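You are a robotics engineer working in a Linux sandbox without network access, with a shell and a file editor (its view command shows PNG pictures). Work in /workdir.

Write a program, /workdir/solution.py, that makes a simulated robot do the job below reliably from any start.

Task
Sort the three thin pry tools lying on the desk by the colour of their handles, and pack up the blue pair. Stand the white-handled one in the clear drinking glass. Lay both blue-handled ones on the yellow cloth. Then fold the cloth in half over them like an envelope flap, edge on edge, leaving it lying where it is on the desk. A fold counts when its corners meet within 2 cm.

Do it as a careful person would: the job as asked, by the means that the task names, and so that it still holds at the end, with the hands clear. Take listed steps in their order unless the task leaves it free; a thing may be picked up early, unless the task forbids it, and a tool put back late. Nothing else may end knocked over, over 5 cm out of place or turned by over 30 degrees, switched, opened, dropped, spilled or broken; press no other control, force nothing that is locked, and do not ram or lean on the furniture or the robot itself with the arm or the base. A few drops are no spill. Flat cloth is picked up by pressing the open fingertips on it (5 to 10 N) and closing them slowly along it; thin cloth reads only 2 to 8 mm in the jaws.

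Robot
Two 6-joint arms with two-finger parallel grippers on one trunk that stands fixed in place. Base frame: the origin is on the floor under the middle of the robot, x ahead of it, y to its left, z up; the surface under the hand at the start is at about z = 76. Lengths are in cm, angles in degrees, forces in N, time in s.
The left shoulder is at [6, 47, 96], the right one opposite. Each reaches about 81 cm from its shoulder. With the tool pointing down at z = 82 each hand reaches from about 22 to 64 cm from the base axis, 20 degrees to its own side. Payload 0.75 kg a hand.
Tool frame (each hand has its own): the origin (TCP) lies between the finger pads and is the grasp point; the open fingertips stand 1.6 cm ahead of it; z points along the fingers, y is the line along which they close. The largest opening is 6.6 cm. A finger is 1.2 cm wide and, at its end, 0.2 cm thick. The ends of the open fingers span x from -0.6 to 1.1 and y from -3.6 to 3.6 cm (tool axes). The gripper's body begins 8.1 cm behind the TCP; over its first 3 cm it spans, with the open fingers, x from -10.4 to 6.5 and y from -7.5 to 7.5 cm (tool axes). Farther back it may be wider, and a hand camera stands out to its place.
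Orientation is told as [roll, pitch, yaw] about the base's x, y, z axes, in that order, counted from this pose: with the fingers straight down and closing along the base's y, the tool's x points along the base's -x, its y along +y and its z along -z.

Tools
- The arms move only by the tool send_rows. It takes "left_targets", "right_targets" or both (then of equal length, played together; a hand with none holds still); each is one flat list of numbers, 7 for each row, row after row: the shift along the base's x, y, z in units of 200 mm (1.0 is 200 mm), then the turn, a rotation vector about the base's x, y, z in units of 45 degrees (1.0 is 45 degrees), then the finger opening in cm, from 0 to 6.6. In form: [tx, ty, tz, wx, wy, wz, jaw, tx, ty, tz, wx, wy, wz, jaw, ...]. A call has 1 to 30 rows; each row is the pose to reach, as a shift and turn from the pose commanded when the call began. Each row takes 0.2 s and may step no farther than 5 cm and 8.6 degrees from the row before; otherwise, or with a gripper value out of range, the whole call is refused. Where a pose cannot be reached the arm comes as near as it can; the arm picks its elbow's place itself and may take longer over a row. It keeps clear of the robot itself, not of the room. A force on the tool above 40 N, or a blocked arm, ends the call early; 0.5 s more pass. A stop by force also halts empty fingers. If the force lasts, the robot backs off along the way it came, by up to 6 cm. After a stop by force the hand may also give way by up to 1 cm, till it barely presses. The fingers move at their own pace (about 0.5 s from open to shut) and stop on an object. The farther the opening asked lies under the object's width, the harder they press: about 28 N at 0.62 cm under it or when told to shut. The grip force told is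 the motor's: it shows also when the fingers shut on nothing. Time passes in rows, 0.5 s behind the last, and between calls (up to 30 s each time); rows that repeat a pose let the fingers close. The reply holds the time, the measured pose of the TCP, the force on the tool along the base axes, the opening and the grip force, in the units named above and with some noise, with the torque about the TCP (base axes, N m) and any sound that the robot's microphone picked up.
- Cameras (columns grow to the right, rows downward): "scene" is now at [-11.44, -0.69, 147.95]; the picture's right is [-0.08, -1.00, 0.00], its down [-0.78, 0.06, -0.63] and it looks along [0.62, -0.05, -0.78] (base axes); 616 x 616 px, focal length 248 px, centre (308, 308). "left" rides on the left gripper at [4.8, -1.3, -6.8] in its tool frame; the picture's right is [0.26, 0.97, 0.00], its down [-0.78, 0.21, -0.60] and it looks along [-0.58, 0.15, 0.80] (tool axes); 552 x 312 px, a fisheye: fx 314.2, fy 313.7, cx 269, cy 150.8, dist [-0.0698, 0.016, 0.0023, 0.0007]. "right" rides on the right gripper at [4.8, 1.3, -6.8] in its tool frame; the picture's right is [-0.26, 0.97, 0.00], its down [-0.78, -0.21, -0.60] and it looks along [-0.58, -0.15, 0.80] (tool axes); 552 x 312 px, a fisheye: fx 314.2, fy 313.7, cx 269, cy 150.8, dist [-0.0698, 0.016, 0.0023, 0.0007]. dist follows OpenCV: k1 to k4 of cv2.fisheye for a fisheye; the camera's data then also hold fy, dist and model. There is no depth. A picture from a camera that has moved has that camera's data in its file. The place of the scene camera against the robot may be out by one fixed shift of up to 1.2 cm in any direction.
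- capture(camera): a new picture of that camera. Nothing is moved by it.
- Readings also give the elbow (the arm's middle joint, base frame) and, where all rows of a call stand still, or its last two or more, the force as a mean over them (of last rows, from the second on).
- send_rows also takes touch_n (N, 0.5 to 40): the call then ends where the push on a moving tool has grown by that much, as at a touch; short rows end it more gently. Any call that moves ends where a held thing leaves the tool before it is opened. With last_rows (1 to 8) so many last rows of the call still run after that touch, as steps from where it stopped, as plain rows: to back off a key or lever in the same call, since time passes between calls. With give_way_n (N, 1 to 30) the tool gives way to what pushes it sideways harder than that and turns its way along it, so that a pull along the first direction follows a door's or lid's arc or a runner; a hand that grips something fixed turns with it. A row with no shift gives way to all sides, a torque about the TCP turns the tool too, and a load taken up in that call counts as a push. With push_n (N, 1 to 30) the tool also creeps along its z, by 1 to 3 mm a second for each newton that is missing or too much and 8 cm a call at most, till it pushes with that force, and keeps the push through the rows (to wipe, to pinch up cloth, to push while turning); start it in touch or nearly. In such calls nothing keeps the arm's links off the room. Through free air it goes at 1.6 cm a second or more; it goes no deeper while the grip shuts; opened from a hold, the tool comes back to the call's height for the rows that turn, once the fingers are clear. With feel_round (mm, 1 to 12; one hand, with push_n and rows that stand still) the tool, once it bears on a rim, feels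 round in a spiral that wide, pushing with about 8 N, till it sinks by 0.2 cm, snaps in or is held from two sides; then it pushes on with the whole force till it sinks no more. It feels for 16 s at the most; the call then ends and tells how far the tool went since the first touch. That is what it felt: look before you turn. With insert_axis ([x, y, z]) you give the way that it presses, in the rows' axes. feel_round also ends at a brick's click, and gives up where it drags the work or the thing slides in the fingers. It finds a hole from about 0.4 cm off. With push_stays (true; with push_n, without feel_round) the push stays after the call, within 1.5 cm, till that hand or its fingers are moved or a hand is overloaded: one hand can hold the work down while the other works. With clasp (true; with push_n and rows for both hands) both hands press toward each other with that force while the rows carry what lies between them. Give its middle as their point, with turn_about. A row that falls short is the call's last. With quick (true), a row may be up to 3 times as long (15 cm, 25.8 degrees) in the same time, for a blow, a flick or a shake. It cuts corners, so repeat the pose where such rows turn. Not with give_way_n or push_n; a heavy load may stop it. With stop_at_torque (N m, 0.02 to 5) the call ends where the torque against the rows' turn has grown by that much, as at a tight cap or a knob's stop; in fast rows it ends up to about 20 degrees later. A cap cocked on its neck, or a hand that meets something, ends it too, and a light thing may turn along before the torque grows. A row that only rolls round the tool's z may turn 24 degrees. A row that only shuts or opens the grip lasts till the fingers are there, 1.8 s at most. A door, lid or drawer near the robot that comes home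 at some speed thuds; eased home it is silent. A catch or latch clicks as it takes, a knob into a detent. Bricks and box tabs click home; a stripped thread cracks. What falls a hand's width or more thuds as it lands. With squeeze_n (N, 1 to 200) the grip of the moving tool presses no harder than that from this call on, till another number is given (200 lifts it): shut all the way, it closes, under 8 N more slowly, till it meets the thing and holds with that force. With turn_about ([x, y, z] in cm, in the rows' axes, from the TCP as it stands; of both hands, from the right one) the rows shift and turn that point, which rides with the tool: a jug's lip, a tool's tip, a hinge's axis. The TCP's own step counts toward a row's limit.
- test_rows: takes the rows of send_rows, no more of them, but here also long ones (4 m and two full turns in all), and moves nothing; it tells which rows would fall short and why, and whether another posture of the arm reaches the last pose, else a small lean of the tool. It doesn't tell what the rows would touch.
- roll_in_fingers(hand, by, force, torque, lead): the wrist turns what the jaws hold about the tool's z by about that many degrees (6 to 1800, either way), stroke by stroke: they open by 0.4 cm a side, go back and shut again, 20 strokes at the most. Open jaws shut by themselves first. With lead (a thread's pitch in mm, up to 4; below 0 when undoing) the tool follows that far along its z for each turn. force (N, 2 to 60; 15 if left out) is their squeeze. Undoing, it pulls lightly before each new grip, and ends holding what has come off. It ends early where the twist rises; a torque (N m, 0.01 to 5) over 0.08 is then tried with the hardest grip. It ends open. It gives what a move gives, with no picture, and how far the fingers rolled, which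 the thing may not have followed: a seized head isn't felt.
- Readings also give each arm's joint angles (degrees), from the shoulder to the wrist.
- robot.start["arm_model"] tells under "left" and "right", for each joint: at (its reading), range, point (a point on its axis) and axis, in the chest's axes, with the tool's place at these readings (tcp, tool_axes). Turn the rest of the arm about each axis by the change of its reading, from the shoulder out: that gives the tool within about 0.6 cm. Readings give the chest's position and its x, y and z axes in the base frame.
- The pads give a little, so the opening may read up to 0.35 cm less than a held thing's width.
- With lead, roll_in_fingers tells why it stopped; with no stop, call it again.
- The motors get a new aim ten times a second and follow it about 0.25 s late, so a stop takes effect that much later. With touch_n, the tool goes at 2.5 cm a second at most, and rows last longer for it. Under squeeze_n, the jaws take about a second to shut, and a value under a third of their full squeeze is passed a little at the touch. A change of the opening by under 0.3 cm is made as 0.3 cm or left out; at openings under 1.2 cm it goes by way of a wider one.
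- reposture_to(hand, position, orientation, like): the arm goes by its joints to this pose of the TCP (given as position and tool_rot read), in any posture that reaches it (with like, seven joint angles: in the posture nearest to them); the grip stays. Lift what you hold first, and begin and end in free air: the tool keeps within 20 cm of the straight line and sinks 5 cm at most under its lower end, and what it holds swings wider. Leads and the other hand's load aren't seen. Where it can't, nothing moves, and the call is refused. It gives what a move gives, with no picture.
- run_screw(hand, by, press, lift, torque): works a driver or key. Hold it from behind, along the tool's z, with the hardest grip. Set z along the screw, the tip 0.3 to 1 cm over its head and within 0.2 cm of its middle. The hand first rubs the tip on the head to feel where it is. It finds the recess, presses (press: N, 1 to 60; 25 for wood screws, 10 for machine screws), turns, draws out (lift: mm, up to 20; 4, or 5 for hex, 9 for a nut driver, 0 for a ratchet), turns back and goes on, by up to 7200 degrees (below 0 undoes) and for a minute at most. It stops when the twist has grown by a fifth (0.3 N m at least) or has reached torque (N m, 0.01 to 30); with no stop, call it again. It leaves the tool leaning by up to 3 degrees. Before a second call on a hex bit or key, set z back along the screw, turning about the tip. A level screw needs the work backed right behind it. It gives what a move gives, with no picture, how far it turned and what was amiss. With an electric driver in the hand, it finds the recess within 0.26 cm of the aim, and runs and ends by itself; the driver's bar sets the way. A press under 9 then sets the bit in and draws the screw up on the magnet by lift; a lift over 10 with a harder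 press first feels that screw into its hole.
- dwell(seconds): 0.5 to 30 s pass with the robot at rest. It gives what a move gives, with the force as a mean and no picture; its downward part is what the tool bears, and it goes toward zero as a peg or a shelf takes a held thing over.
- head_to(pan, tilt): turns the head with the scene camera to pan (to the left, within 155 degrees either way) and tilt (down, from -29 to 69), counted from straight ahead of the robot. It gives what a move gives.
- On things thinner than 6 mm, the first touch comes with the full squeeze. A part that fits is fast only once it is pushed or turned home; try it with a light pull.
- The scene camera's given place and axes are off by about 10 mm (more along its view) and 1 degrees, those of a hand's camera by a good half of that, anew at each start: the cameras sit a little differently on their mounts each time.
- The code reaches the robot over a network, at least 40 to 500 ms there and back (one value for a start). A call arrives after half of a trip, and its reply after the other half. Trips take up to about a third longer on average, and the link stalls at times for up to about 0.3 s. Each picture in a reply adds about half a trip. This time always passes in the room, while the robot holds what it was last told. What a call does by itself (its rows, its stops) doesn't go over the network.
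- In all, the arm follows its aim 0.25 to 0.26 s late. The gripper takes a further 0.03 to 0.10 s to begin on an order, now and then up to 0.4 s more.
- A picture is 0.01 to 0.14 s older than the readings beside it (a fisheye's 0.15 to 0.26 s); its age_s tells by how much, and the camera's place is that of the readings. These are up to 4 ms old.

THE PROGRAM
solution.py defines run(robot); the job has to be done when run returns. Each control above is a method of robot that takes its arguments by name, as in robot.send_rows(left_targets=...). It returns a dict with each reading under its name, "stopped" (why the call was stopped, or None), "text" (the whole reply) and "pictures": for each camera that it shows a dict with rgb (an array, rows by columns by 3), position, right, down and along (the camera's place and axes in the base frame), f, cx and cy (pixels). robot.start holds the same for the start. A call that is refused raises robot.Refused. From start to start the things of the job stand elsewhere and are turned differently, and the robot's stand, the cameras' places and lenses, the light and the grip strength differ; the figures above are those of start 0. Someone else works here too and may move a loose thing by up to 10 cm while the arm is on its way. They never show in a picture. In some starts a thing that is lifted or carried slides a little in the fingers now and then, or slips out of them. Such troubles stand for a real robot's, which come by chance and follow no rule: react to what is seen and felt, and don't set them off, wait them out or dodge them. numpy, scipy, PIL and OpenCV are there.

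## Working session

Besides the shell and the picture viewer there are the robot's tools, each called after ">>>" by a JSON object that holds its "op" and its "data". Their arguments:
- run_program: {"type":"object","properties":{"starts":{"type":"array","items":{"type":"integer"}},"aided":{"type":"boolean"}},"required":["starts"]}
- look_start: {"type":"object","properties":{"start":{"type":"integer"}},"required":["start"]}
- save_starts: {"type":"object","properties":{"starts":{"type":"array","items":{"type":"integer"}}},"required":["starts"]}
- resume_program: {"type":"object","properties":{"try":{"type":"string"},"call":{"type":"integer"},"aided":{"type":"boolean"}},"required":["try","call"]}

Start 0 reads:
time_s: 0.0
left_position: [36.81, 25.74, 108.81]
left_tool_rot: [0.4, 0.5, 0.0]
left_ft_force: [0.7, 0.2, 0.3]
left_wrist_torque: [0.04, 0.07, 0.0]
left_finger_gap: 6.59
left_finger_force: 0.1
left_joint angles: [34.6, 3.6, 0.0, 80.3, 0.0, 96.8, 34.5]
left_elbow: [12.39, 42.6, 125.61]
right_position: [34.97, -5.71, 100.29]
right_tool_rot: [-0.8, 0.5, 0.0]
right_ft_force: [-0.9, -0.4, -1.1]
right_wrist_torque: [0.01, -0.03, -0.05]
right_finger_gap: 6.59
right_finger_force: 0.0
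right_joint angles: [55.0, 31.7, 0.0, 54.7, 0.0, 94.5, 55.0]
right_elbow: [17.91, -29.89, 118.41]
chest position: [0.0, 0.0, 95.99]
chest axes: [[1.0, -0.0002, 0.0], [0.0002, 1.0, 0.0], [0.0, 0.0, 1.0]]
head pan, tilt: [-4.3, 51.2]
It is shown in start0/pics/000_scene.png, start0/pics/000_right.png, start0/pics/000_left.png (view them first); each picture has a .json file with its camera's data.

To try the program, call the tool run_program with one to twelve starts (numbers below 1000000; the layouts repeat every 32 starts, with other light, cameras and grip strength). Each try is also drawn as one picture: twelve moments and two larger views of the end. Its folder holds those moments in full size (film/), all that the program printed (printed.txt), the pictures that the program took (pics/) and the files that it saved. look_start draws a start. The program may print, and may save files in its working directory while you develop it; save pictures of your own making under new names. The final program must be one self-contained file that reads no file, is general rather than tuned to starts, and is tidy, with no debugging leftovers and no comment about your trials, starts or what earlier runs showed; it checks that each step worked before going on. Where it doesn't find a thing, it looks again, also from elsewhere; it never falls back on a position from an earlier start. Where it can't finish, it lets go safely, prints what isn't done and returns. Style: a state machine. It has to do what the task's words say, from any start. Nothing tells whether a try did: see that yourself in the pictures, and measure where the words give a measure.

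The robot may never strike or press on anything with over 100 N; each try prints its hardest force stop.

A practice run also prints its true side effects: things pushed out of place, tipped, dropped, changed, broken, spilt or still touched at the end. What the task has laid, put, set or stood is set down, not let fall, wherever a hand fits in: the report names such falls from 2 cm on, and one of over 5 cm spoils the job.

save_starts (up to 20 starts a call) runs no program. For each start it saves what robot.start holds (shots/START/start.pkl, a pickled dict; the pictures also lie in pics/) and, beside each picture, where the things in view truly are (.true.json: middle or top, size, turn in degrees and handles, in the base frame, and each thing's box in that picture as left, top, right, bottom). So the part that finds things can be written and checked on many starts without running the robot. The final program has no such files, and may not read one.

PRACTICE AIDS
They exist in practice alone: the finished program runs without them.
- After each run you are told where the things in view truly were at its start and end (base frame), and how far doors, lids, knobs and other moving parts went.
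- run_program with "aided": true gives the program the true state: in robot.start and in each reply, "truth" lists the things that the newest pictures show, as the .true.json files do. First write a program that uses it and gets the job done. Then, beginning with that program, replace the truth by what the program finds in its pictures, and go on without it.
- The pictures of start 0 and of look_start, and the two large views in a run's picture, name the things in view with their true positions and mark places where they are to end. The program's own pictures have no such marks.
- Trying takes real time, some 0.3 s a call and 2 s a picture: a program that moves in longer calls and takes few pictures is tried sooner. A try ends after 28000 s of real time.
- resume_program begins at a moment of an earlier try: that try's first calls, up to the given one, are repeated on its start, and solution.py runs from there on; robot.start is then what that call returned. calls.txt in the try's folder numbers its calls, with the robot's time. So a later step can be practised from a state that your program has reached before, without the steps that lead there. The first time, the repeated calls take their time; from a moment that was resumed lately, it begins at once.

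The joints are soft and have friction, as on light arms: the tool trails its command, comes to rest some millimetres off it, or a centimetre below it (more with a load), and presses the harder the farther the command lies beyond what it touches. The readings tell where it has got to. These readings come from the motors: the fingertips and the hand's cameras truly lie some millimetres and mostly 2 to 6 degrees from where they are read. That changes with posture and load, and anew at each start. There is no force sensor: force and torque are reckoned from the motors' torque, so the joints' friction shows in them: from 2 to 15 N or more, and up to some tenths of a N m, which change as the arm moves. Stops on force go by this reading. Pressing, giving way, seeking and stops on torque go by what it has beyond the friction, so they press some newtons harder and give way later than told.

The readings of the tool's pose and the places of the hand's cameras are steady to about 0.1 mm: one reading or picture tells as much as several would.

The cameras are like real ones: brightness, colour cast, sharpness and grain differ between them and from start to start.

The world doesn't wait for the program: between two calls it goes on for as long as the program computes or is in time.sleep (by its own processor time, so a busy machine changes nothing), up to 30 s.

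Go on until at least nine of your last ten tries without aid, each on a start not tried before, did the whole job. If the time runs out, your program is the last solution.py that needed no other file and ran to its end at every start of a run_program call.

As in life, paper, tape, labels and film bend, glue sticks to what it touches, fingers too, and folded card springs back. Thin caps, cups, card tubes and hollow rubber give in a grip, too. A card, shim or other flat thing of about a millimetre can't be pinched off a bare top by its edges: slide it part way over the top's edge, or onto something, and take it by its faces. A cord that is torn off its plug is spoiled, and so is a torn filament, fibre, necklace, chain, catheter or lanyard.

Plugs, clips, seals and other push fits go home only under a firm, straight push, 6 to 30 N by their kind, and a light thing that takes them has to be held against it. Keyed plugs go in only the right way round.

```bash
cd /workdir && ls -laR . | head -50 && for f in start0/pics/*.json; do echo $f; cat $f; echo; done; nproc; free -g; python3 -V; pip list 2>/dev/null
```

```text
.:
total 16
drwxr-xr-x  4 agent agent 4096 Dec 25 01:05 .
drwxr-xr-x 22 root  root  4096 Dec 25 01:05 ..
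drwxr-xr-x  2 agent agent 4096 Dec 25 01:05 pics
drwxr-xr-x  3 agent agent 4096 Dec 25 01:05 start0

./pics:
total 8
drwxr-xr-x 2 agent agent 4096 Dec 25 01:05 .
drwxr-xr-x 4 agent agent 4096 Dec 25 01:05 ..

./start0:
total 12
drwxr-xr-x 3 agent agent 4096 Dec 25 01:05 .
drwxr-xr-x 4 agent agent 4096 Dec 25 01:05 ..
drwxr-xr-x 2 agent agent 4096 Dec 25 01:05 pics

./start0/pics:
total 1144
drwxr-xr-x 2 agent agent   4096 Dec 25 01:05 .
drwxr-xr-x 3 agent agent   4096 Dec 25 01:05 ..
-rw-r--r-- 1 agent agent    269 Jan  1  1970 000_left.json
-rw-r--r-- 1 agent agent 257710 Jan  1  1970 000_left.png
-rw-r--r-- 1 agent agent    272 Jan  1  1970 000_right.json
-rw-r--r-- 1 agent agent 278871 Jan  1  1970 000_right.png
-rw-r--r-- 1 agent agent    196 Jan  1  1970 000_scene.json
-rw-r--r-- 1 agent agent 609562 Jan  1  1970 000_scene.png
start0/pics/000_left.json
{"position": [32.02, 24.5, 115.74], "right": [-0.2559, 0.9666, 0.0096], "down": [0.7804, 0.2008, 0.5922], "along": [0.5704, 0.159, -0.8057], "f": 314.2, "cx": 269.0, "cy": 150.8, "fy": 313.7, "dist": [-0.0698, 0.016, 0.0023, 0.0007], "model": "fisheye", "age_s": 0.179}
start0/pics/000_right.json
{"position": [30.28, -4.18, 107.07], "right": [0.2563, 0.9665, -0.0141], "down": [0.7802, -0.1983, 0.5932], "along": [0.5705, -0.163, -0.8049], "f": 314.2, "cx": 269.0, "cy": 150.8, "fy": 313.7, "dist": [-0.0698, 0.016, 0.0023, 0.0007], "model": "fisheye", "age_s": 0.163}
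start0/pics/000_scene.json
{"position": [-11.44, -0.69, 147.95], "right": [-0.0754, -0.9972, 0.0], "down": [-0.777, 0.0588, -0.6268], "along": [0.625, -0.0473, -0.7792], "f": 248.5, "cx": 308.0, "cy": 308.0, "age_s": 0.025}
2
               total        used        free      shared  buff/cache   available
Mem:               3           0           3           0           0           3
Swap:              0           0           0
Python 3.13.15
```

View /workdir/start0/pics/000_scene.png

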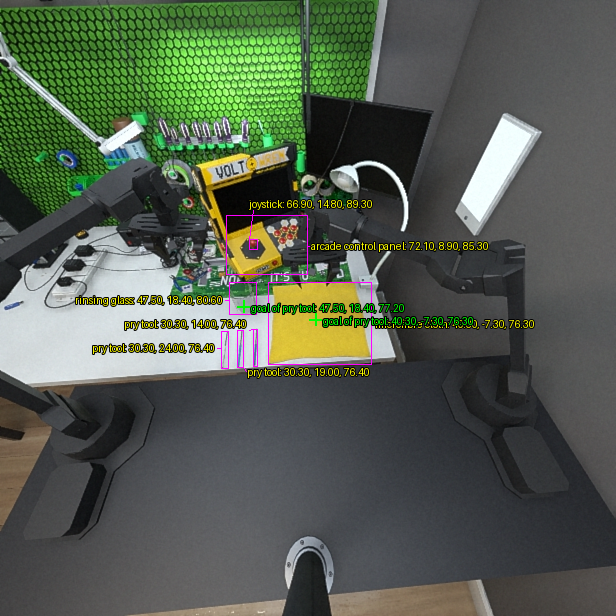

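View /workdir/start0/pics/000_right.png

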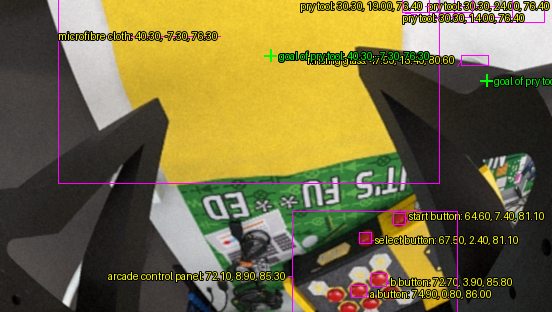

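View /workdir/start0/pics/000_left.png

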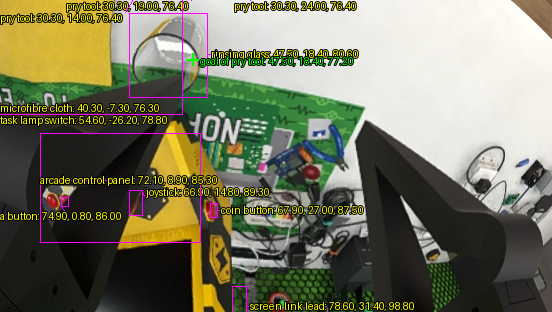

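>>> {"op": "save_starts", "data": {"starts": [0,1,2,3,4,5,6,7,8,9,10,11,12,13,14,15,16,17,18,19]}}

```text
shots/0: start.pkl, pics/000_scene.true.json, pics/000_right.true.json, pics/000_left.true.json
shots/1: start.pkl, pics/000_scene.true.json, pics/000_right.true.json, pics/000_left.true.json
shots/2: start.pkl, pics/000_scene.true.json, pics/000_right.true.json, pics/000_left.true.json
shots/3: start.pkl, pics/000_scene.true.json, pics/000_right.true.json, pics/000_left.true.json
shots/4: start.pkl, pics/000_scene.true.json, pics/000_right.true.json, pics/000_left.true.json
shots/5: start.pkl, pics/000_scene.true.json, pics/000_right.true.json, pics/000_left.true.json
shots/6: start.pkl, pics/000_scene.true.json, pics/000_right.true.json, pics/000_left.true.json
shots/7: start.pkl, pics/000_scene.true.json, pics/000_right.true.json, pics/000_left.true.json
shots/8: start.pkl, pics/000_scene.true.json, pics/000_right.true.json, pics/000_left.true.json
shots/9: start.pkl, pics/000_scene.true.json, pics/000_right.true.json, pics/000_left.true.json
shots/10: start.pkl, pics/000_scene.true.json, pics/000_right.true.json, pics/000_left.true.json
shots/11: start.pkl, pics/000_scene.true.json, pics/000_right.true.json, pics/000_left.true.json
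shots/12: start.pkl, pics/000_scene.true.json, pics/000_right.true.json, pics/000_left.true.json
shots/13: start.pkl, pics/000_scene.true.json, pics/000_right.true.json, pics/000_left.true.json
shots/14: start.pkl, pics/000_scene.true.json, pics/000_right.true.json, pics/000_left.true.json
shots/15: start.pkl, pics/000_scene.true.json, pics/000_right.true.json, pics/000_left.true.json
shots/16: start.pkl, pics/000_scene.true.json, pics/000_right.true.json, pics/000_left.true.json
shots/17: start.pkl, pics/000_scene.true.json, pics/000_right.true.json, pics/000_left.true.json
shots/18: start.pkl, pics/000_scene.true.json, pics/000_right.true.json, pics/000_left.true.json
shots/19: start.pkl, pics/000_scene.true.json, pics/000_right.true.json, pics/000_left.true.json
```

```bash
cd /workdir && python3 -c "
import numpy, scipy, cv2, PIL
print(numpy.__version__, scipy.__version__, cv2.__version__, PIL.__version__)
try:
    import matplotlib; print(matplotlib.__version__)
except Exception as e: print(e)
"; ls -R shots | head -40
```

```text
2.3.5 1.16.1 4.12.0 12.3.0
No module named 'matplotlib'
shots:
0
1
10
11
12
13
14
15
16
17
18
19
2
3
4
5
6
7
8
9

shots/0:
pics
start.pkl

shots/0/pics:
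000_left.json
000_left.png
000_left.true.json
000_right.json
000_right.png
000_right.true.json
000_scene.json
000_scene.png
000_scene.true.json

shots/1:
pics
start.pkl
```

>>> {"op": "save_starts", "data": {"starts": [20,21,22,23,24,25,26,27,28,29,30,31]}}

```text
shots/20: start.pkl, pics/000_scene.true.json, pics/000_right.true.json, pics/000_left.true.json
shots/21: start.pkl, pics/000_scene.true.json, pics/000_right.true.json, pics/000_left.true.json
shots/22: start.pkl, pics/000_scene.true.json, pics/000_right.true.json, pics/000_left.true.json
shots/23: start.pkl, pics/000_scene.true.json, pics/000_right.true.json, pics/000_left.true.json
shots/24: start.pkl, pics/000_scene.true.json, pics/000_right.true.json, pics/000_left.true.json
shots/25: start.pkl, pics/000_scene.true.json, pics/000_right.true.json, pics/000_left.true.json
shots/26: start.pkl, pics/000_scene.true.json, pics/000_right.true.json, pics/000_left.true.json
shots/27: start.pkl, pics/000_scene.true.json, pics/000_right.true.json, pics/000_left.true.json
shots/28: start.pkl, pics/000_scene.true.json, pics/000_right.true.json, pics/000_left.true.json
shots/29: start.pkl, pics/000_scene.true.json, pics/000_right.true.json, pics/000_left.true.json
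shots/30: start.pkl, pics/000_scene.true.json, pics/000_right.true.json, pics/000_left.true.json
shots/31: start.pkl, pics/000_scene.true.json, pics/000_right.true.json, pics/000_left.true.json
```

```bash
cd /workdir && cat shots/0/pics/000_scene.true.json; echo; python3 -c "
import pickle
s=pickle.load(open('shots/0/start.pkl','rb'))
for k,v in s.items():
    if k=='pictures':
        for c,p in v.items(): print(c,{a:(b.shape if hasattr(b,'shape') and a=='rgb' else b) for a,b in p.items()})
    else: print(k,repr(v))
"
```

```text
{"time_s": 0.0, "things": [{"name": "pry tool", "centre": [30.3, 24.0, 76.4], "size": [0.7, 0.7, 13.5], "yaw": -90.0, "tilt": 90, "foot_top_z": [76.0, 76.7], "box": [221, 331, 228, 368]}, {"name": "beaker", "top": [47.5, 18.4, 77.2], "size": [4.9, 4.9], "yaw": -120.0}, {"name": "pry tool", "centre": [30.3, 19.0, 76.4], "size": [0.7, 0.7, 13.5], "yaw": -90.0, "tilt": 90, "foot_top_z": [76.0, 76.7], "box": [237, 330, 243, 367]}, {"name": "microfibre cloth", "centre": [40.3, -7.3, 76.3], "corners": [[55.8, -23.5, 76.5], [56.0, 8.7, 76.7], [23.8, 9.7, 76.3], [23.5, -22.7, 76.4]], "top_z": 76.8, "own_corners": [[23.8, 9.7, 76.3], [23.5, -22.7, 76.4], [55.8, -23.5, 76.5], [56.0, 8.7, 76.7]], "lies_open": 1.0, "box": [268, 282, 371, 364]}, {"name": "pry tool", "centre": [30.3, 14.0, 76.4], "size": [0.7, 0.7, 13.5], "yaw": -90.0, "tilt": 90, "foot_top_z": [76.0, 76.7], "box": [253, 329, 257, 366]}, {"name": "right desk area", "top": [40.2, -7.2, 76.0], "size": [35.0, 34.2], "yaw": -90.0}, {"name": "rinsing glass", "centre": [47.5, 18.4, 80.6], "size": [8.0, 7.8, 9.2], "yaw": -120.0, "tilt": 0, "foot_top_z": [76.0, 85.2], "box": [229, 282, 256, 314]}, {"name": "task lamp switch", "centre": [54.6, -26.2, 78.8], "handles": [[54.6, -26.2, 78.9]], "moves":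 "slides", "axis": [1.0, 0.0, 0.0], "now": 0.0, "shut_open": [0.0, 0.7]}, {"name": "joystick", "centre": [66.9, 14.8, 89.3], "handles": [[66.6, 14.6, 90.0]], "moves": "turns", "axis": [-0.5, 0.87, 0.0], "pivot": [68.6, 15.8, 84.9], "now": -0.0, "shut_open": [0.0, -12.0], "box": [249, 239, 257, 249]}, {"name": "coin button", "centre": [67.9, 27.0, 87.5], "handles": [[67.7, 27.3, 87.5]], "moves": "slides", "axis": [0.5, -0.87, 0.0], "now": -0.0, "shut_open": [0.0, 0.3]}, {"name": "start button", "centre": [64.6, 7.4, 81.1], "handles": [[64.3, 7.2, 81.1]], "moves": "slides", "axis": [0.87, 0.5, 0.0], "now": -0.0, "shut_open": [0.0, 0.3]}, {"name": "select button", "centre": [67.5, 2.4, 81.1], "handles": [[67.2, 2.3, 81.1]], "moves": "slides", "axis": [0.87, 0.5, 0.0], "now": -0.0, "shut_open": [0.0, 0.3]}, {"name": "b button", "centre": [72.7, 3.9, 85.8], "handles": [[72.6, 3.8, 86.1]], "moves": "slides", "axis": [0.35, 0.2, -0.91], "now": -0.0, "shut_open": [0.0, 0.3]}, {"name": "arcade control panel", "centre": [72.1, 8.9, 85.3], "moves": "turns", "axis": [0.5, -0.87, 0.0], "pivot": [66.6, 4.9, 82.1], "now": -0.0, "shut_open": [0.0, 75.0], "box": [226, 215, 307, 274]}, {"name": "screen link lead", "centre": [78.6, 31.4, 98.8], "corners": [[78.4, 33.3, 98.7], [78.3, 33.4, 97.9], [77.6, 28.6, 94.0], [78.3, 29.0, 94.0]], "top_z": 104.0}, {"name": "a button", "centre": [74.9, 0.8, 86.0], "handles": [[74.8, 0.7, 86.3]], "moves": "slides", "axis": [0.35, 0.2, -0.91], "now": -0.0, "shut_open": [0.0, 0.3]}]}
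stopped None
text 'time_s: 0.0\nleft_position: [36.81, 25.74, 108.81]\nleft_tool_rot: [0.4, 0.5, 0.0]\nleft_ft_force: [0.7, 0.2, 0.3]\nleft_wrist_torque: [0.04, 0.07, 0.0]\nleft_finger_gap: 6.59\nleft_finger_force: 0.1\nleft_joint angles: [34.6, 3.6, 0.0, 80.3, 0.0, 96.8, 34.5]\nleft_elbow: [12.39, 42.6, 125.61]\nright_position: [34.97, -5.71, 100.29]\nright_tool_rot: [-0.8, 0.5, 0.0]\nright_ft_force: [-0.9, -0.4, -1.1]\nright_wrist_torque: [0.01, -0.03, -0.05]\nright_finger_gap: 6.59\nright_finger_force: 0.0\nright_joint angles: [55.0, 31.7, 0.0, 54.7, 0.0, 94.5, 55.0]\nright_elbow: [17.91, -29.89, 118.41]\nchest position: [0.0, 0.0, 95.99]\nchest axes: [[1.0, -0.0002, 0.0], [0.0002, 1.0, 0.0], [0.0, 0.0, 1.0]]\nhead pan, tilt: [-4.3, 51.2]'
time_s 0.0
left_position [36.81, 25.74, 108.81]
left_tool_rot [0.4, 0.5, 0.0]
left_ft_force [0.7, 0.2, 0.3]
left_wrist_torque [0.04, 0.07, 0.0]
left_finger_gap 6.59
left_finger_force 0.1
left_joint angles [34.6, 3.6, 0.0, 80.3, 0.0, 96.8, 34.5]
left_elbow [12.39, 42.6, 125.61]
right_position [34.97, -5.71, 100.29]
right_tool_rot [-0.8, 0.5, 0.0]
right_ft_force [-0.9, -0.4, -1.1]
right_wrist_torque [0.01, -0.03, -0.05]
right_finger_gap 6.59
right_finger_force 0.0
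right_joint angles [55.0, 31.7, 0.0, 54.7, 0.0, 94.5, 55.0]
right_elbow [17.91, -29.89, 118.41]
chest position [0.0, 0.0, 95.99]
chest axes [[1.0, -0.0002, 0.0], [0.0002, 1.0, 0.0], [0.0, 0.0, 1.0]]
head pan, tilt [-4.3, 51.2]
scene {'position': array([-11.44,  -0.69, 147.95]), 'right': array([-0.0754, -0.9972,  0.    ]), 'down': array([-0.777 ,  0.0588, -0.6268]), 'along': array([ 0.625 , -0.0473, -0.7792]), 'f': 248.5, 'cx': 308.0, 'cy': 308.0, 'age_s': 0.025, 'rgb': (616, 616, 3)}
right {'position': array([ 30.28,  -4.18, 107.07]), 'right': array([ 0.2563,  0.9665, -0.0141]), 'down': array([ 0.7802, -0.1983,  0.5932]), 'along': array([ 0.5705, -0.163 , -0.8049]), 'f': 314.2, 'cx': 269.0, 'cy': 150.8, 'fy': 313.7, 'dist': array([-0.0698,  0.016 ,  0.0023,  0.0007]), 'model': 'fisheye', 'age_s': 0.163, 'rgb': (312, 552, 3)}
left {'position': array([ 32.02,  24.5 , 115.74]), 'right': array([-0.2559,  0.9666,  0.0096]), 'down': array([0.7804, 0.2008, 0.5922]), 'along': array([ 0.5704,  0.159 , -0.8057]), 'f': 314.2, 'cx': 269.0, 'cy': 150.8, 'fy': 313.7, 'dist': array([-0.0698,  0.016 ,  0.0023,  0.0007]), 'model': 'fisheye', 'age_s': 0.179, 'rgb': (312, 552, 3)}
arm_model {'left': {'at': [34.6, 3.56, 0.0, 80.27, -0.02, 96.81, 34.53], 'range': [[-175.0, 175.0], [-104.0, 70.0], [0.0, 0.0], [2.0, 178.0], [-175.0, 175.0], [-105.0, 126.0], [-175.0, 175.0]], 'point': [[6.0, 47.0, -4.8], [6.0, 47.0, 0.0], [6.0, 47.0, 0.0], [12.43, 42.57, 29.57], [28.79, 31.27, 31.72], [36.98, 25.63, 32.79], [36.88, 25.7, 22.32]], 'axis': [[0.0, 0.0, -1.0], [0.5679, 0.8231, 0.0], [0.0, 0.0, 0.0], [0.5679, 0.8231, 0.0], [-0.8183, 0.5646, -0.1074], [0.5679, 0.8231, 0.0004], [0.009, -0.0067, 0.9999]], 'slides': [False, False, False, False, False, False, False], 'tcp': [36.81, 25.76, 12.82], 'tool_axes':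 [[-1.0, 0.0004, 0.0082], [0.0005, 1.0, 0.0067], [-0.0082, 0.0067, -0.9999]]}, 'right': {'at': [54.99, 31.7, 0.0, 54.75, -0.03, 94.49, 54.96], 'range': [[-175.0, 175.0], [-104.0, 70.0], [0.0, 0.0], [2.0, 178.0], [-175.0, 175.0], [-105.0, 126.0], [-175.0, 175.0]], 'point': [[6.0, -47.0, -4.81], [6.0, -47.0, 0.0], [6.0, -47.0, 0.0], [17.95, -29.94, 22.39], [29.4, -13.59, 23.63], [35.13, -5.41, 24.25], [35.03, -5.56, 13.78]], 'axis': [[0.0, 0.0, 1.0], [-0.8191, 0.5737, 0.0], [0.0, 0.0, 0.0], [-0.8191, 0.5737, 0.0], [0.5726, 0.8175, 0.062], [-0.8191, 0.5737, -0.0005], [-0.009, -0.0137, -0.9999]], 'slides': [False, False, False, False, False, False, False], 'tcp': [34.96, -5.69, 4.28], 'tool_axes': [[-1.0, 0.0003, 0.0082], [0.0002, 0.9999, -0.0137], [-0.0082, -0.0137, -0.9999]]}}
```

```bash
cd /workdir && mkdir -p dev && cat > dev/summ.py <<'E'
import pickle, json, numpy as np, cv2
for i in range(32):
    s=pickle.load(open(f'shots/{i}/start.pkl','rb'))
    t=json.load(open(f'shots/{i}/pics/000_scene.true.json'))['things']
    print('---',i,'L',s['left_position'],'R',s['right_position'],'head',s['head pan, tilt'],'cam',s['pictures']['scene']['position'],s['pictures']['scene']['f'], s['chest position'])
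    for x in t:
        if x['name']=='pry tool': print('   pry',x['centre'],x['yaw'],x['size'])
        if x['name']=='rinsing glass': print('   glass',x['centre'],x['size'],x['foot_top_z'])
        if x['name']=='microfibre cloth': print('   cloth',x['centre'],x['own_corners'],x['top_z'])
        if x['name']=='task lamp switch': print('   sw',x['centre'])
ims=[]
for i in range(32):
    im=cv2.imread(f'shots/{i}/pics/000_scene.png')
    c=im[190:410,170:430]
    c=cv2.resize(c,None,fx=1.9,fy=1.9,interpolation=cv2.INTER_CUBIC)
    cv2.putText(c,str(i),(5,25),0,0.8,(0,0,255),2)
    ims.append(c)
for k in range(3):
    g=ims[k*12:(k+1)*12]
    while len(g)<12: g.append(np.zeros_like(ims[0]))
    cv2.imwrite(f'dev/m{k}.png',np.vstack([np.hstack(g[j*4:j*4+4]) for j in range(3)]))
E
python3 dev/summ.py
```

```text
--- 0 L [36.81, 25.74, 108.81] R [34.97, -5.71, 100.29] head [-4.3, 51.2] cam [-11.44  -0.69 147.95] 248.5 [0.0, 0.0, 95.99]
   pry [30.3, 24.0, 76.4] -90.0 [0.7, 0.7, 13.5]
   pry [30.3, 19.0, 76.4] -90.0 [0.7, 0.7, 13.5]
   cloth [40.3, -7.3, 76.3] [[23.8, 9.7, 76.3], [23.5, -22.7, 76.4], [55.8, -23.5, 76.5], [56.0, 8.7, 76.7]] 76.8
   pry [30.3, 14.0, 76.4] -90.0 [0.7, 0.7, 13.5]
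   glass [47.5, 18.4, 80.6] [8.0, 7.8, 9.2] [76.0, 85.2]
   sw [54.6, -26.2, 78.8]
--- 1 L [38.71, 25.42, 105.78] R [35.09, -4.53, 98.38] head [2.4, 64.2] cam [-13.35   0.32 146.05] 283.4 [-0.01, 0.0, 96.01]
   pry [30.3, 24.0, 76.4] -90.0 [0.7, 0.7, 13.5]
   pry [30.3, 19.0, 76.4] -90.0 [0.7, 0.7, 13.5]
   cloth [40.3, -7.3, 76.3] [[23.8, 9.7, 76.3], [23.5, -22.7, 76.4], [55.8, -23.5, 76.5], [56.0, 8.7, 76.7]] 76.8
   pry [30.3, 14.0, 76.4] -90.0 [0.7, 0.7, 13.5]
   glass [46.5, 26.8, 80.6] [8.0, 7.8, 9.2] [76.0, 85.2]
   sw [54.6, -26.2, 78.8]
--- 2 L [35.38, 22.42, 107.27] R [34.71, -6.81, 99.79] head [-6.4, 44.1] cam [-10.61  -1.13 149.16] 246.3 [-0.01, 0.01, 95.99]
   pry [30.3, 24.0, 76.4] -90.0 [0.7, 0.7, 13.5]
   pry [30.3, 19.0, 76.4] -90.0 [0.7, 0.7, 13.5]
   cloth [40.3, -7.3, 76.3] [[23.8, 9.7, 76.3], [23.5, -22.7, 76.4], [55.8, -23.5, 76.5], [56.0, 8.8, 76.7]] 76.8
   pry [30.3, 14.0, 76.4] -90.0 [0.7, 0.7, 13.5]
   glass [45.8, 24.4, 80.6] [8.0, 7.8, 9.2] [76.0, 85.2]
--- 3 L [33.82, 24.64, 107.36] R [35.0, -5.3, 101.82] head [-0.6, 49.8] cam [-1.1230e+01 -1.0000e-01  1.4818e+02] 252.6 [-0.0, -0.02, 96.02]
   pry [30.3, 24.0, 76.4] -90.0 [0.7, 0.7, 13.5]
   pry [30.3, 19.0, 76.4] -90.0 [0.7, 0.7, 13.5]
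   cloth [40.3, -7.3, 76.3] [[23.8, 9.7, 76.3], [23.5, -22.7, 76.4], [55.8, -23.5, 76.5], [56.0, 8.8, 76.7]] 76.8
   pry [30.3, 14.0, 76.4] -90.0 [0.7, 0.7, 13.5]
   glass [42.7, 26.3, 80.6] [8.0, 7.8, 9.2] [76.0, 85.2]
   sw [54.6, -26.2, 78.8]
--- 4 L [41.46, 31.86, 103.86] R [28.39, -5.98, 108.2] head [-5.8, 57.5] cam [-12.33  -0.84 146.97] 286.1 [-0.01, 0.01, 96.0]
   pry [30.3, 24.0, 76.4] -90.0 [0.7, 0.7, 13.5]
   pry [30.3, 19.0, 76.4] -90.0 [0.7, 0.7, 13.5]
   cloth [40.3, -7.3, 76.3] [[23.8, 9.7, 76.3], [23.5, -22.7, 76.4], [55.8, -23.5, 76.5], [56.0, 8.8, 76.7]] 76.8
   pry [30.3, 14.0, 76.4] -90.0 [0.7, 0.7, 13.5]
   glass [47.6, 23.1, 80.6] [8.0, 7.8, 9.2] [76.0, 85.2]
--- 5 L [36.18, 33.32, 108.24] R [35.25, -3.17, 100.19] head [8.1, 57.7] cam [-12.41   1.18 146.95] 316.9 [-0.02, 0.02, 96.01]
   pry [30.3, 24.0, 76.4] -90.0 [0.7, 0.7, 13.5]
   pry [30.3, 19.0, 76.4] -90.0 [0.7, 0.7, 13.5]
   cloth [40.3, -7.3, 76.3] [[23.8, 9.7, 76.3], [23.5, -22.7, 76.4], [55.8, -23.5, 76.5], [56.0, 8.7, 76.7]] 76.8
   pry [30.3, 14.0, 76.4] -90.0 [0.7, 0.7, 13.5]
   glass [45.7, 27.8, 80.6] [8.0, 7.8, 9.2] [76.0, 85.2]
   sw [54.6, -26.2, 78.8]
--- 6 L [34.96, 22.95, 108.12] R [35.22, -2.77, 95.55] head [6.3, 45.5] cam [-10.78   1.1  148.9 ] 255.2 [0.01, 0.01, 96.01]
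   pry [30.3, 24.0, 76.4] -90.0 [0.7, 0.7, 13.5]
   pry [30.3, 19.0, 76.4] -90.0 [0.7, 0.7, 13.5]
   cloth [40.3, -7.3, 76.3] [[23.8, 9.7, 76.3], [23.5, -22.7, 76.4], [55.8, -23.5, 76.5], [56.0, 8.8, 76.7]] 76.8
   pry [30.3, 14.0, 76.4] -90.0 [0.7, 0.7, 13.5]
   glass [48.2, 25.9, 80.6] [8.0, 7.8, 9.2] [76.0, 85.2]
   sw [54.6, -26.2, 78.8]
--- 7 L [43.67, 38.23, 102.65] R [34.73, -6.64, 97.76] head [-4.8, 58.0] cam [-12.4   -0.69 146.9 ] 283.0 [-0.01, -0.01, 95.99]
   pry [30.3, 24.0, 76.4] -90.0 [0.7, 0.7, 13.5]
   pry [30.3, 19.0, 76.4] -90.0 [0.7, 0.7, 13.5]
   cloth [40.3, -7.3, 76.3] [[23.8, 9.7, 76.3], [23.5, -22.7, 76.4], [55.8, -23.5, 76.5], [56.0, 8.8, 76.7]] 76.8
   pry [30.3, 14.0, 76.4] -90.0 [0.7, 0.7, 13.5]
   glass [46.4, 25.4, 80.6] [8.0, 7.8, 9.2] [76.0, 85.2]
   sw [54.6, -26.2, 78.8]
--- 8 L [35.57, 28.81, 106.35] R [28.51, -5.31, 104.93] head [11.1, 59.4] cam [-12.74   1.56 146.69] 270.2 [-0.01, 0.01, 96.0]
   pry [30.3, 24.0, 76.4] -90.0 [0.7, 0.7, 13.5]
   pry [30.3, 19.0, 76.4] -90.0 [0.7, 0.7, 13.5]
   cloth [40.3, -7.3, 76.3] [[23.8, 9.7, 76.3], [23.5, -22.7, 76.4], [55.8, -23.5, 76.5], [56.0, 8.8, 76.7]] 76.8
   pry [30.3, 14.0, 76.4] -90.0 [0.7, 0.7, 13.5]
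   glass [45.3, 22.7, 80.6] [8.0, 7.8, 9.2] [76.0, 85.2]
   sw [54.6, -26.2, 78.8]
--- 9 L [40.34, 25.45, 98.82] R [35.06, -5.03, 101.18] head [10.8, 57.5] cam [-12.45   1.58 146.97] 280.0 [0.01, -0.01, 96.0]
   pry [30.3, 24.0, 76.4] -90.0 [0.7, 0.7, 13.5]
   pry [30.3, 19.0, 76.4] -90.0 [0.7, 0.7, 13.5]
   cloth [40.3, -7.3, 76.3] [[23.8, 9.7, 76.3], [23.5, -22.7, 76.4], [55.8, -23.5, 76.5], [56.0, 8.7, 76.7]] 76.8
   pry [30.3, 14.0, 76.4] -90.0 [0.7, 0.7, 13.5]
   glass [48.1, 24.9, 80.6] [8.0, 7.8, 9.2] [76.0, 85.2]
   sw [54.6, -26.2, 78.8]
--- 10 L [35.1, 27.85, 104.57] R [34.69, -7.03, 103.49] head [4.2, 55.1] cam [-11.97   0.65 147.32] 258.3 [-0.02, 0.0, 95.99]
   pry [30.3, 24.0, 76.4] -90.0 [0.7, 0.7, 13.5]
   pry [30.3, 19.0, 76.4] -90.0 [0.7, 0.7, 13.5]
   cloth [40.3, -7.3, 76.3] [[23.8, 9.7, 76.3], [23.5, -22.7, 76.4], [55.8, -23.5, 76.5], [56.0, 8.7, 76.7]] 76.8
   pry [30.3, 14.0, 76.4] -90.0 [0.7, 0.7, 13.5]
   glass [45.4, 18.0, 80.6] [8.0, 7.8, 9.2] [76.0, 85.2]
   sw [54.6, -26.2, 78.8]
--- 11 L [28.84, -2.32, 95.52] R [35.64, -41.34, 108.82] head [-47.7, 30.5] cam [-13.06  -8.4  151.71] 249.5 [-0.0, 0.01, 95.99]
   pry [59.6, -32.7, 76.4] -135.0 [0.7, 0.7, 13.5]
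   pry [56.0, -36.2, 76.4] -135.0 [0.7, 0.7, 13.5]
   cloth [44.5, -61.9, 76.3] [[44.8, -38.3, 76.3], [21.8, -61.0, 76.4], [44.1, -84.4, 76.5], [67.0, -61.7, 76.7]] 76.8
   pry [52.5, -39.8, 76.4] -135.0 [0.7, 0.7, 13.5]
   glass [64.8, -51.4, 80.6] [8.0, 7.8, 9.2] [76.0, 85.2]
--- 12 L [41.96, 28.72, 102.71] R [28.54, -5.27, 106.98] head [0.3, 63.4] cam [-1.3220e+01  4.0000e-02  1.4615e+02] 256.3 [0.01, -0.0, 96.0]
   pry [30.3, 24.0, 76.4] -90.0 [0.7, 0.7, 13.5]
   pry [30.3, 19.0, 76.4] -90.0 [0.7, 0.7, 13.5]
   cloth [40.3, -7.3, 76.3] [[23.8, 9.7, 76.3], [23.5, -22.7, 76.4], [55.8, -23.5, 76.5], [56.0, 8.7, 76.7]] 76.8
   pry [30.3, 14.0, 76.4] -90.0 [0.7, 0.7, 13.5]
   glass [42.8, 23.3, 80.6] [8.0, 7.8, 9.2] [76.0, 85.2]
--- 13 L [34.92, 23.1, 108.18] R [34.76, -6.68, 99.12] head [9.1, 61.7] cam [-13.05   1.23 146.37] 309.7 [-0.01, -0.0, 95.99]
   pry [30.3, 24.0, 76.4] -90.0 [0.7, 0.7, 13.5]
   pry [30.3, 19.0, 76.4] -90.0 [0.7, 0.7, 13.5]
   cloth [40.3, -7.3, 76.3] [[23.8, 9.7, 76.3], [23.5, -22.7, 76.4], [55.8, -23.5, 76.5], [56.0, 8.8, 76.7]] 76.8
   pry [30.3, 14.0, 76.4] -90.0 [0.7, 0.7, 13.5]
   glass [43.3, 19.8, 80.6] [8.0, 7.8, 9.2] [76.0, 85.2]
--- 14 L [41.9, 28.73, 105.37] R [35.15, -3.86, 95.66] head [3.9, 59.5] cam [-12.61   0.55 146.68] 311.1 [-0.01, 0.01, 96.0]
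   pry [30.3, 24.0, 76.4] -90.0 [0.7, 0.7, 13.5]
   pry [30.3, 19.0, 76.4] -90.0 [0.7, 0.7, 13.5]
   cloth [40.3, -7.3, 76.3] [[23.8, 9.7, 76.3], [23.5, -22.7, 76.4], [55.8, -23.5, 76.5], [56.0, 8.7, 76.7]] 76.8
   pry [30.3, 14.0, 76.4] -90.0 [0.7, 0.7, 13.5]
   glass [48.7, 27.8, 80.6] [8.0, 7.8, 9.2] [76.0, 85.2]
   sw [54.6, -26.2, 78.8]
--- 15 L [33.94, 24.48, 106.24] R [35.09, -4.32, 95.61] head [4.6, 49.7] cam [-11.25   0.76 148.18] 305.1 [0.02, 0.01, 95.99]
   pry [30.3, 24.0, 76.4] -90.0 [0.7, 0.7, 13.5]
   pry [30.3, 19.0, 76.4] -90.0 [0.7, 0.7, 13.5]
   cloth [40.3, -7.3, 76.3] [[23.8, 9.7, 76.3], [23.5, -22.7, 76.4], [55.8, -23.5, 76.5], [56.0, 8.8, 76.7]] 76.8
   pry [30.3, 14.0, 76.4] -90.0 [0.7, 0.7, 13.5]
   glass [43.5, 15.4, 80.6] [8.0, 7.8, 9.2] [76.0, 85.2]
   sw [54.6, -26.2, 78.8]
--- 16 L [34.98, 22.99, 103.64] R [28.24, -6.48, 104.44] head [3.3, 48.7] cam [-11.11   0.55 148.36] 237.6 [-0.01, 0.0, 96.0]
   pry [30.3, 24.0, 76.4] -90.0 [0.7, 0.7, 13.5]
   pry [30.3, 19.0, 76.4] -90.0 [0.7, 0.7, 13.5]
   cloth [40.3, -7.3, 76.3] [[23.8, 9.7, 76.3], [23.5, -22.7, 76.4], [55.8, -23.5, 76.5], [56.0, 8.8, 76.7]] 76.8
   pry [30.3, 14.0, 76.4] -90.0 [0.7, 0.7, 13.5]
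   glass [45.5, 28.1, 80.6] [8.0, 7.8, 9.2] [76.0, 85.2]
   sw [54.6, -26.2, 78.8]
--- 17 L [35.59, 30.8, 104.65] R [34.41, -8.14, 98.12] head [0.1, 52.8] cam [-1.1640e+01  1.0000e-02  1.4768e+02] 295.8 [0.01, -0.01, 96.02]
   pry [30.3, 24.0, 76.4] -90.0 [0.7, 0.7, 13.5]
   pry [30.3, 19.0, 76.4] -90.0 [0.7, 0.7, 13.5]
   cloth [40.3, -7.3, 76.3] [[23.8, 9.7, 76.3], [23.5, -22.7, 76.4], [55.8, -23.5, 76.5], [56.0, 8.8, 76.7]] 76.8
   pry [30.3, 14.0, 76.4] -90.0 [0.7, 0.7, 13.5]
   glass [46.7, 28.1, 80.6] [8.0, 7.8, 9.2] [76.0, 85.2]
   sw [54.6, -26.2, 78.8]
--- 18 L [28.6, -4.57, 95.54] R [30.42, -41.4, 98.69] head [-45.2, 44.6] cam [-13.58  -7.16 149.06] 242.2 [-0.0, 0.0, 96.0]
   pry [59.6, -32.7, 76.4] -135.0 [0.7, 0.7, 13.5]
   pry [56.0, -36.2, 76.4] -135.0 [0.7, 0.7, 13.5]
   cloth [44.5, -61.9, 76.3] [[44.8, -38.2, 76.3], [21.8, -61.0, 76.4], [44.1, -84.4, 76.5], [67.0, -61.7, 76.7]] 76.8
   pry [52.5, -39.8, 76.4] -135.0 [0.7, 0.7, 13.5]
   glass [64.9, -49.8, 80.6] [8.0, 7.8, 9.2] [76.0, 85.2]
--- 19 L [39.41, 23.85, 104.99] R [34.8, -6.4, 101.35] head [8.8, 67.0] cam [-13.9    1.06 145.7 ] 230.5 [0.01, 0.0, 95.97]
   pry [30.3, 24.0, 76.4] -90.0 [0.7, 0.7, 13.5]
   pry [30.3, 19.0, 76.4] -90.0 [0.7, 0.7, 13.5]
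   cloth [40.3, -7.3, 76.3] [[23.8, 9.7, 76.3], [23.5, -22.7, 76.4], [55.8, -23.5, 76.5], [56.0, 8.8, 76.7]] 76.8
   pry [30.3, 14.0, 76.4] -90.0 [0.7, 0.7, 13.5]
   glass [46.0, 24.5, 80.6] [8.0, 7.8, 9.2] [76.0, 85.2]
   sw [54.6, -26.2, 78.8]
--- 20 L [41.82, 26.28, 102.0] R [35.12, -4.11, 95.68] head [-6.4, 57.7] cam [-12.39  -0.94 146.93] 307.1 [0.01, -0.01, 96.02]
   pry [30.3, 24.0, 76.4] -90.0 [0.7, 0.7, 13.5]
   pry [30.3, 19.0, 76.4] -90.0 [0.7, 0.7, 13.5]
   cloth [40.3, -7.3, 76.3] [[23.8, 9.7, 76.3], [23.5, -22.7, 76.4], [55.8, -23.5, 76.5], [56.0, 8.8, 76.7]] 76.8
   pry [30.3, 14.0, 76.4] -90.0 [0.7, 0.7, 13.5]
   glass [46.4, 17.3, 80.6] [8.0, 7.8, 9.2] [76.0, 85.2]
   sw [54.6, -26.2, 78.8]
--- 21 L [42.99, 35.49, 103.5] R [34.28, -8.81, 99.21] head [-2.3, 49.7] cam [-11.22  -0.38 148.19] 300.4 [-0.01, -0.0, 96.01]
   pry [30.3, 24.0, 76.4] -90.0 [0.7, 0.7, 13.5]
   pry [30.3, 19.0, 76.4] -90.0 [0.7, 0.7, 13.5]
   cloth [40.3, -7.3, 76.3] [[23.8, 9.7, 76.3], [23.5, -22.7, 76.4], [55.8, -23.5, 76.5], [56.0, 8.7, 76.7]] 76.8
   pry [30.3, 14.0, 76.4] -90.0 [0.7, 0.7, 13.5]
   glass [49.1, 15.3, 80.6] [8.0, 7.8, 9.2] [76.0, 85.2]
   sw [54.6, -26.2, 78.8]
--- 22 L [35.03, 22.93, 102.35] R [34.13, -9.41, 99.41] head [8.3, 44.9] cam [-10.75   1.46 149.  ] 255.4 [-0.01, 0.0, 96.0]
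   pry [30.3, 24.0, 76.4] -90.0 [0.7, 0.7, 13.5]
   pry [30.3, 19.0, 76.4] -90.0 [0.7, 0.7, 13.5]
   cloth [40.3, -7.3, 76.3] [[23.8, 9.7, 76.3], [23.5, -22.7, 76.4], [55.8, -23.5, 76.5], [56.0, 8.7, 76.7]] 76.8
   pry [30.3, 14.0, 76.4] -90.0 [0.7, 0.7, 13.5]
   glass [44.7, 23.5, 80.6] [8.0, 7.8, 9.2] [76.0, 85.2]
   sw [54.6, -26.2, 78.8]
--- 23 L [35.67, 21.86, 105.8] R [34.65, -7.42, 103.21] head [-5.1, 45.4] cam [-10.73  -0.89 148.93] 261.4 [-0.01, -0.0, 96.01]
   pry [30.3, 24.0, 76.4] -90.0 [0.7, 0.7, 13.5]
   pry [30.3, 19.0, 76.4] -90.0 [0.7, 0.7, 13.5]
   cloth [40.3, -7.3, 76.3] [[23.8, 9.7, 76.3], [23.5, -22.7, 76.4], [55.8, -23.5, 76.5], [56.0, 8.7, 76.7]] 76.8
   pry [30.3, 14.0, 76.4] -90.0 [0.7, 0.7, 13.5]
   glass [47.7, 22.4, 80.6] [8.0, 7.8, 9.2] [76.0, 85.2]
--- 24 L [45.23, 38.44, 103.12] R [34.73, -6.87, 100.72] head [3.3, 54.9] cam [-11.94   0.5  147.35] 251.8 [-0.02, 0.02, 96.01]
   pry [30.3, 24.0, 76.4] -90.0 [0.7, 0.7, 13.5]
   pry [30.3, 19.0, 76.4] -90.0 [0.7, 0.7, 13.5]
   cloth [40.3, -7.3, 76.3] [[23.8, 9.7, 76.3], [23.5, -22.7, 76.4], [55.8, -23.5, 76.5], [56.0, 8.8, 76.7]] 76.8
   pry [30.3, 14.0, 76.4] -90.0 [0.7, 0.7, 13.5]
   glass [45.1, 17.7, 80.6] [8.0, 7.8, 9.2] [76.0, 85.2]
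--- 25 L [31.41, 16.44, 107.68] R [34.26, -8.94, 102.71] head [-9.6, 55.1] cam [-12.07  -1.45 147.32] 316.3 [0.0, 0.01, 96.0]
   pry [30.3, 19.0, 76.4] -90.0 [0.7, 0.7, 13.5]
   pry [30.3, 14.0, 76.4] -90.0 [0.7, 0.7, 13.5]
   cloth [40.3, -12.3, 76.3] [[23.8, 4.7, 76.3], [23.5, -27.7, 76.4], [55.8, -28.5, 76.5], [56.0, 3.7, 76.7]] 76.8
   pry [30.3, 9.0, 76.4] -90.0 [0.7, 0.7, 13.5]
   glass [45.1, 19.9, 80.6] [8.0, 7.8, 9.2] [76.0, 85.2]
--- 26 L [37.42, 27.6, 98.43] R [28.68, -4.31, 105.11] head [-7.5, 56.3] cam [-12.19  -1.12 147.14] 301.0 [-0.01, -0.0, 96.0]
   pry [30.3, 24.0, 76.4] -90.0 [0.7, 0.7, 13.5]
   pry [30.3, 19.0, 76.4] -90.0 [0.7, 0.7, 13.5]
   cloth [40.3, -7.3, 76.3] [[23.8, 9.7, 76.3], [23.5, -22.7, 76.4], [55.8, -23.5, 76.5], [56.0, 8.8, 76.7]] 76.8
   pry [30.3, 14.0, 76.4] -90.0 [0.7, 0.7, 13.5]
   glass [43.9, 16.2, 80.6] [8.0, 7.8, 9.2] [76.0, 85.2]
--- 27 L [32.49, 26.4, 107.66] R [35.11, -3.8, 95.59] head [-0.6, 59.4] cam [-1.2590e+01 -7.0000e-02  1.4669e+02] 310.4 [0.01, -0.02, 95.99]
   pry [30.3, 24.0, 76.4] -90.0 [0.7, 0.7, 13.5]
   pry [30.3, 19.0, 76.4] -90.0 [0.7, 0.7, 13.5]
   cloth [40.3, -7.3, 76.3] [[23.8, 9.7, 76.3], [23.5, -22.7, 76.4], [55.8, -23.5, 76.5], [56.0, 8.7, 76.7]] 76.8
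   pry [30.3, 14.0, 76.4] -90.0 [0.7, 0.7, 13.5]
   glass [45.4, 27.8, 80.6] [8.0, 7.8, 9.2] [76.0, 85.2]
   sw [54.6, -26.2, 78.8]
--- 28 L [39.57, 34.43, 98.17] R [28.03, -7.44, 105.77] head [-10.9, 58.3] cam [-12.56  -1.57 146.86] 246.5 [0.01, -0.0, 96.01]
   pry [30.3, 24.0, 76.4] -90.0 [0.7, 0.7, 13.5]
   pry [30.3, 19.0, 76.4] -90.0 [0.7, 0.7, 13.5]
   cloth [40.3, -7.3, 76.3] [[23.8, 9.7, 76.3], [23.5, -22.7, 76.4], [55.8, -23.5, 76.5], [56.0, 8.7, 76.7]] 76.8
   pry [30.3, 14.0, 76.4] -90.0 [0.7, 0.7, 13.5]
   glass [48.1, 23.3, 80.6] [8.0, 7.8, 9.2] [76.0, 85.2]
--- 29 L [40.92, 33.69, 107.09] R [35.21, -3.66, 99.99] head [8.5, 53.1] cam [-11.76   1.33 147.65] 289.8 [0.01, -0.01, 96.01]
   pry [30.3, 24.0, 76.4] -90.0 [0.7, 0.7, 13.5]
   pry [30.3, 19.0, 76.4] -90.0 [0.7, 0.7, 13.5]
   cloth [40.3, -7.3, 76.3] [[23.8, 9.7, 76.3], [23.5, -22.7, 76.4], [55.8, -23.5, 76.5], [56.0, 8.7, 76.7]] 76.8
   pry [30.3, 14.0, 76.4] -90.0 [0.7, 0.7, 13.5]
   glass [44.7, 23.9, 80.6] [8.0, 7.8, 9.2] [76.0, 85.2]
   sw [54.6, -26.2, 78.8]
--- 30 L [45.68, 31.4, 98.09] R [35.22, -3.53, 99.85] head [10.5, 51.5] cam [-11.61   1.68 147.89] 239.0 [0.01, 0.0, 96.01]
   pry [30.3, 24.0, 76.4] -90.0 [0.7, 0.7, 13.5]
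   pry [30.3, 19.0, 76.4] -90.0 [0.7, 0.7, 13.5]
   cloth [40.3, -7.3, 76.3] [[23.8, 9.7, 76.3], [23.5, -22.7, 76.4], [55.8, -23.5, 76.5], [56.0, 8.8, 76.7]] 76.8
   pry [30.3, 14.0, 76.4] -90.0 [0.7, 0.7, 13.5]
   glass [46.3, 25.8, 80.6] [8.0, 7.8, 9.2] [76.0, 85.2]
--- 31 L [38.08, 29.45, 102.78] R [28.74, -3.97, 104.07] head [-11.1, 48.6] cam [-11.27  -1.84 148.37] 234.3 [0.01, -0.01, 95.99]
   pry [30.3, 24.0, 76.4] -90.0 [0.7, 0.7, 13.5]
   pry [30.3, 19.0, 76.4] -90.0 [0.7, 0.7, 13.5]
   cloth [40.3, -7.3, 76.3] [[23.8, 9.7, 76.3], [23.5, -22.7, 76.4], [55.8, -23.5, 76.5], [56.0, 8.7, 76.7]] 76.8
   pry [30.3, 14.0, 76.4] -90.0 [0.7, 0.7, 13.5]
   glass [48.3, 24.7, 80.6] [8.0, 7.8, 9.2] [76.0, 85.2]
   sw [54.6, -26.2, 78.8]
```

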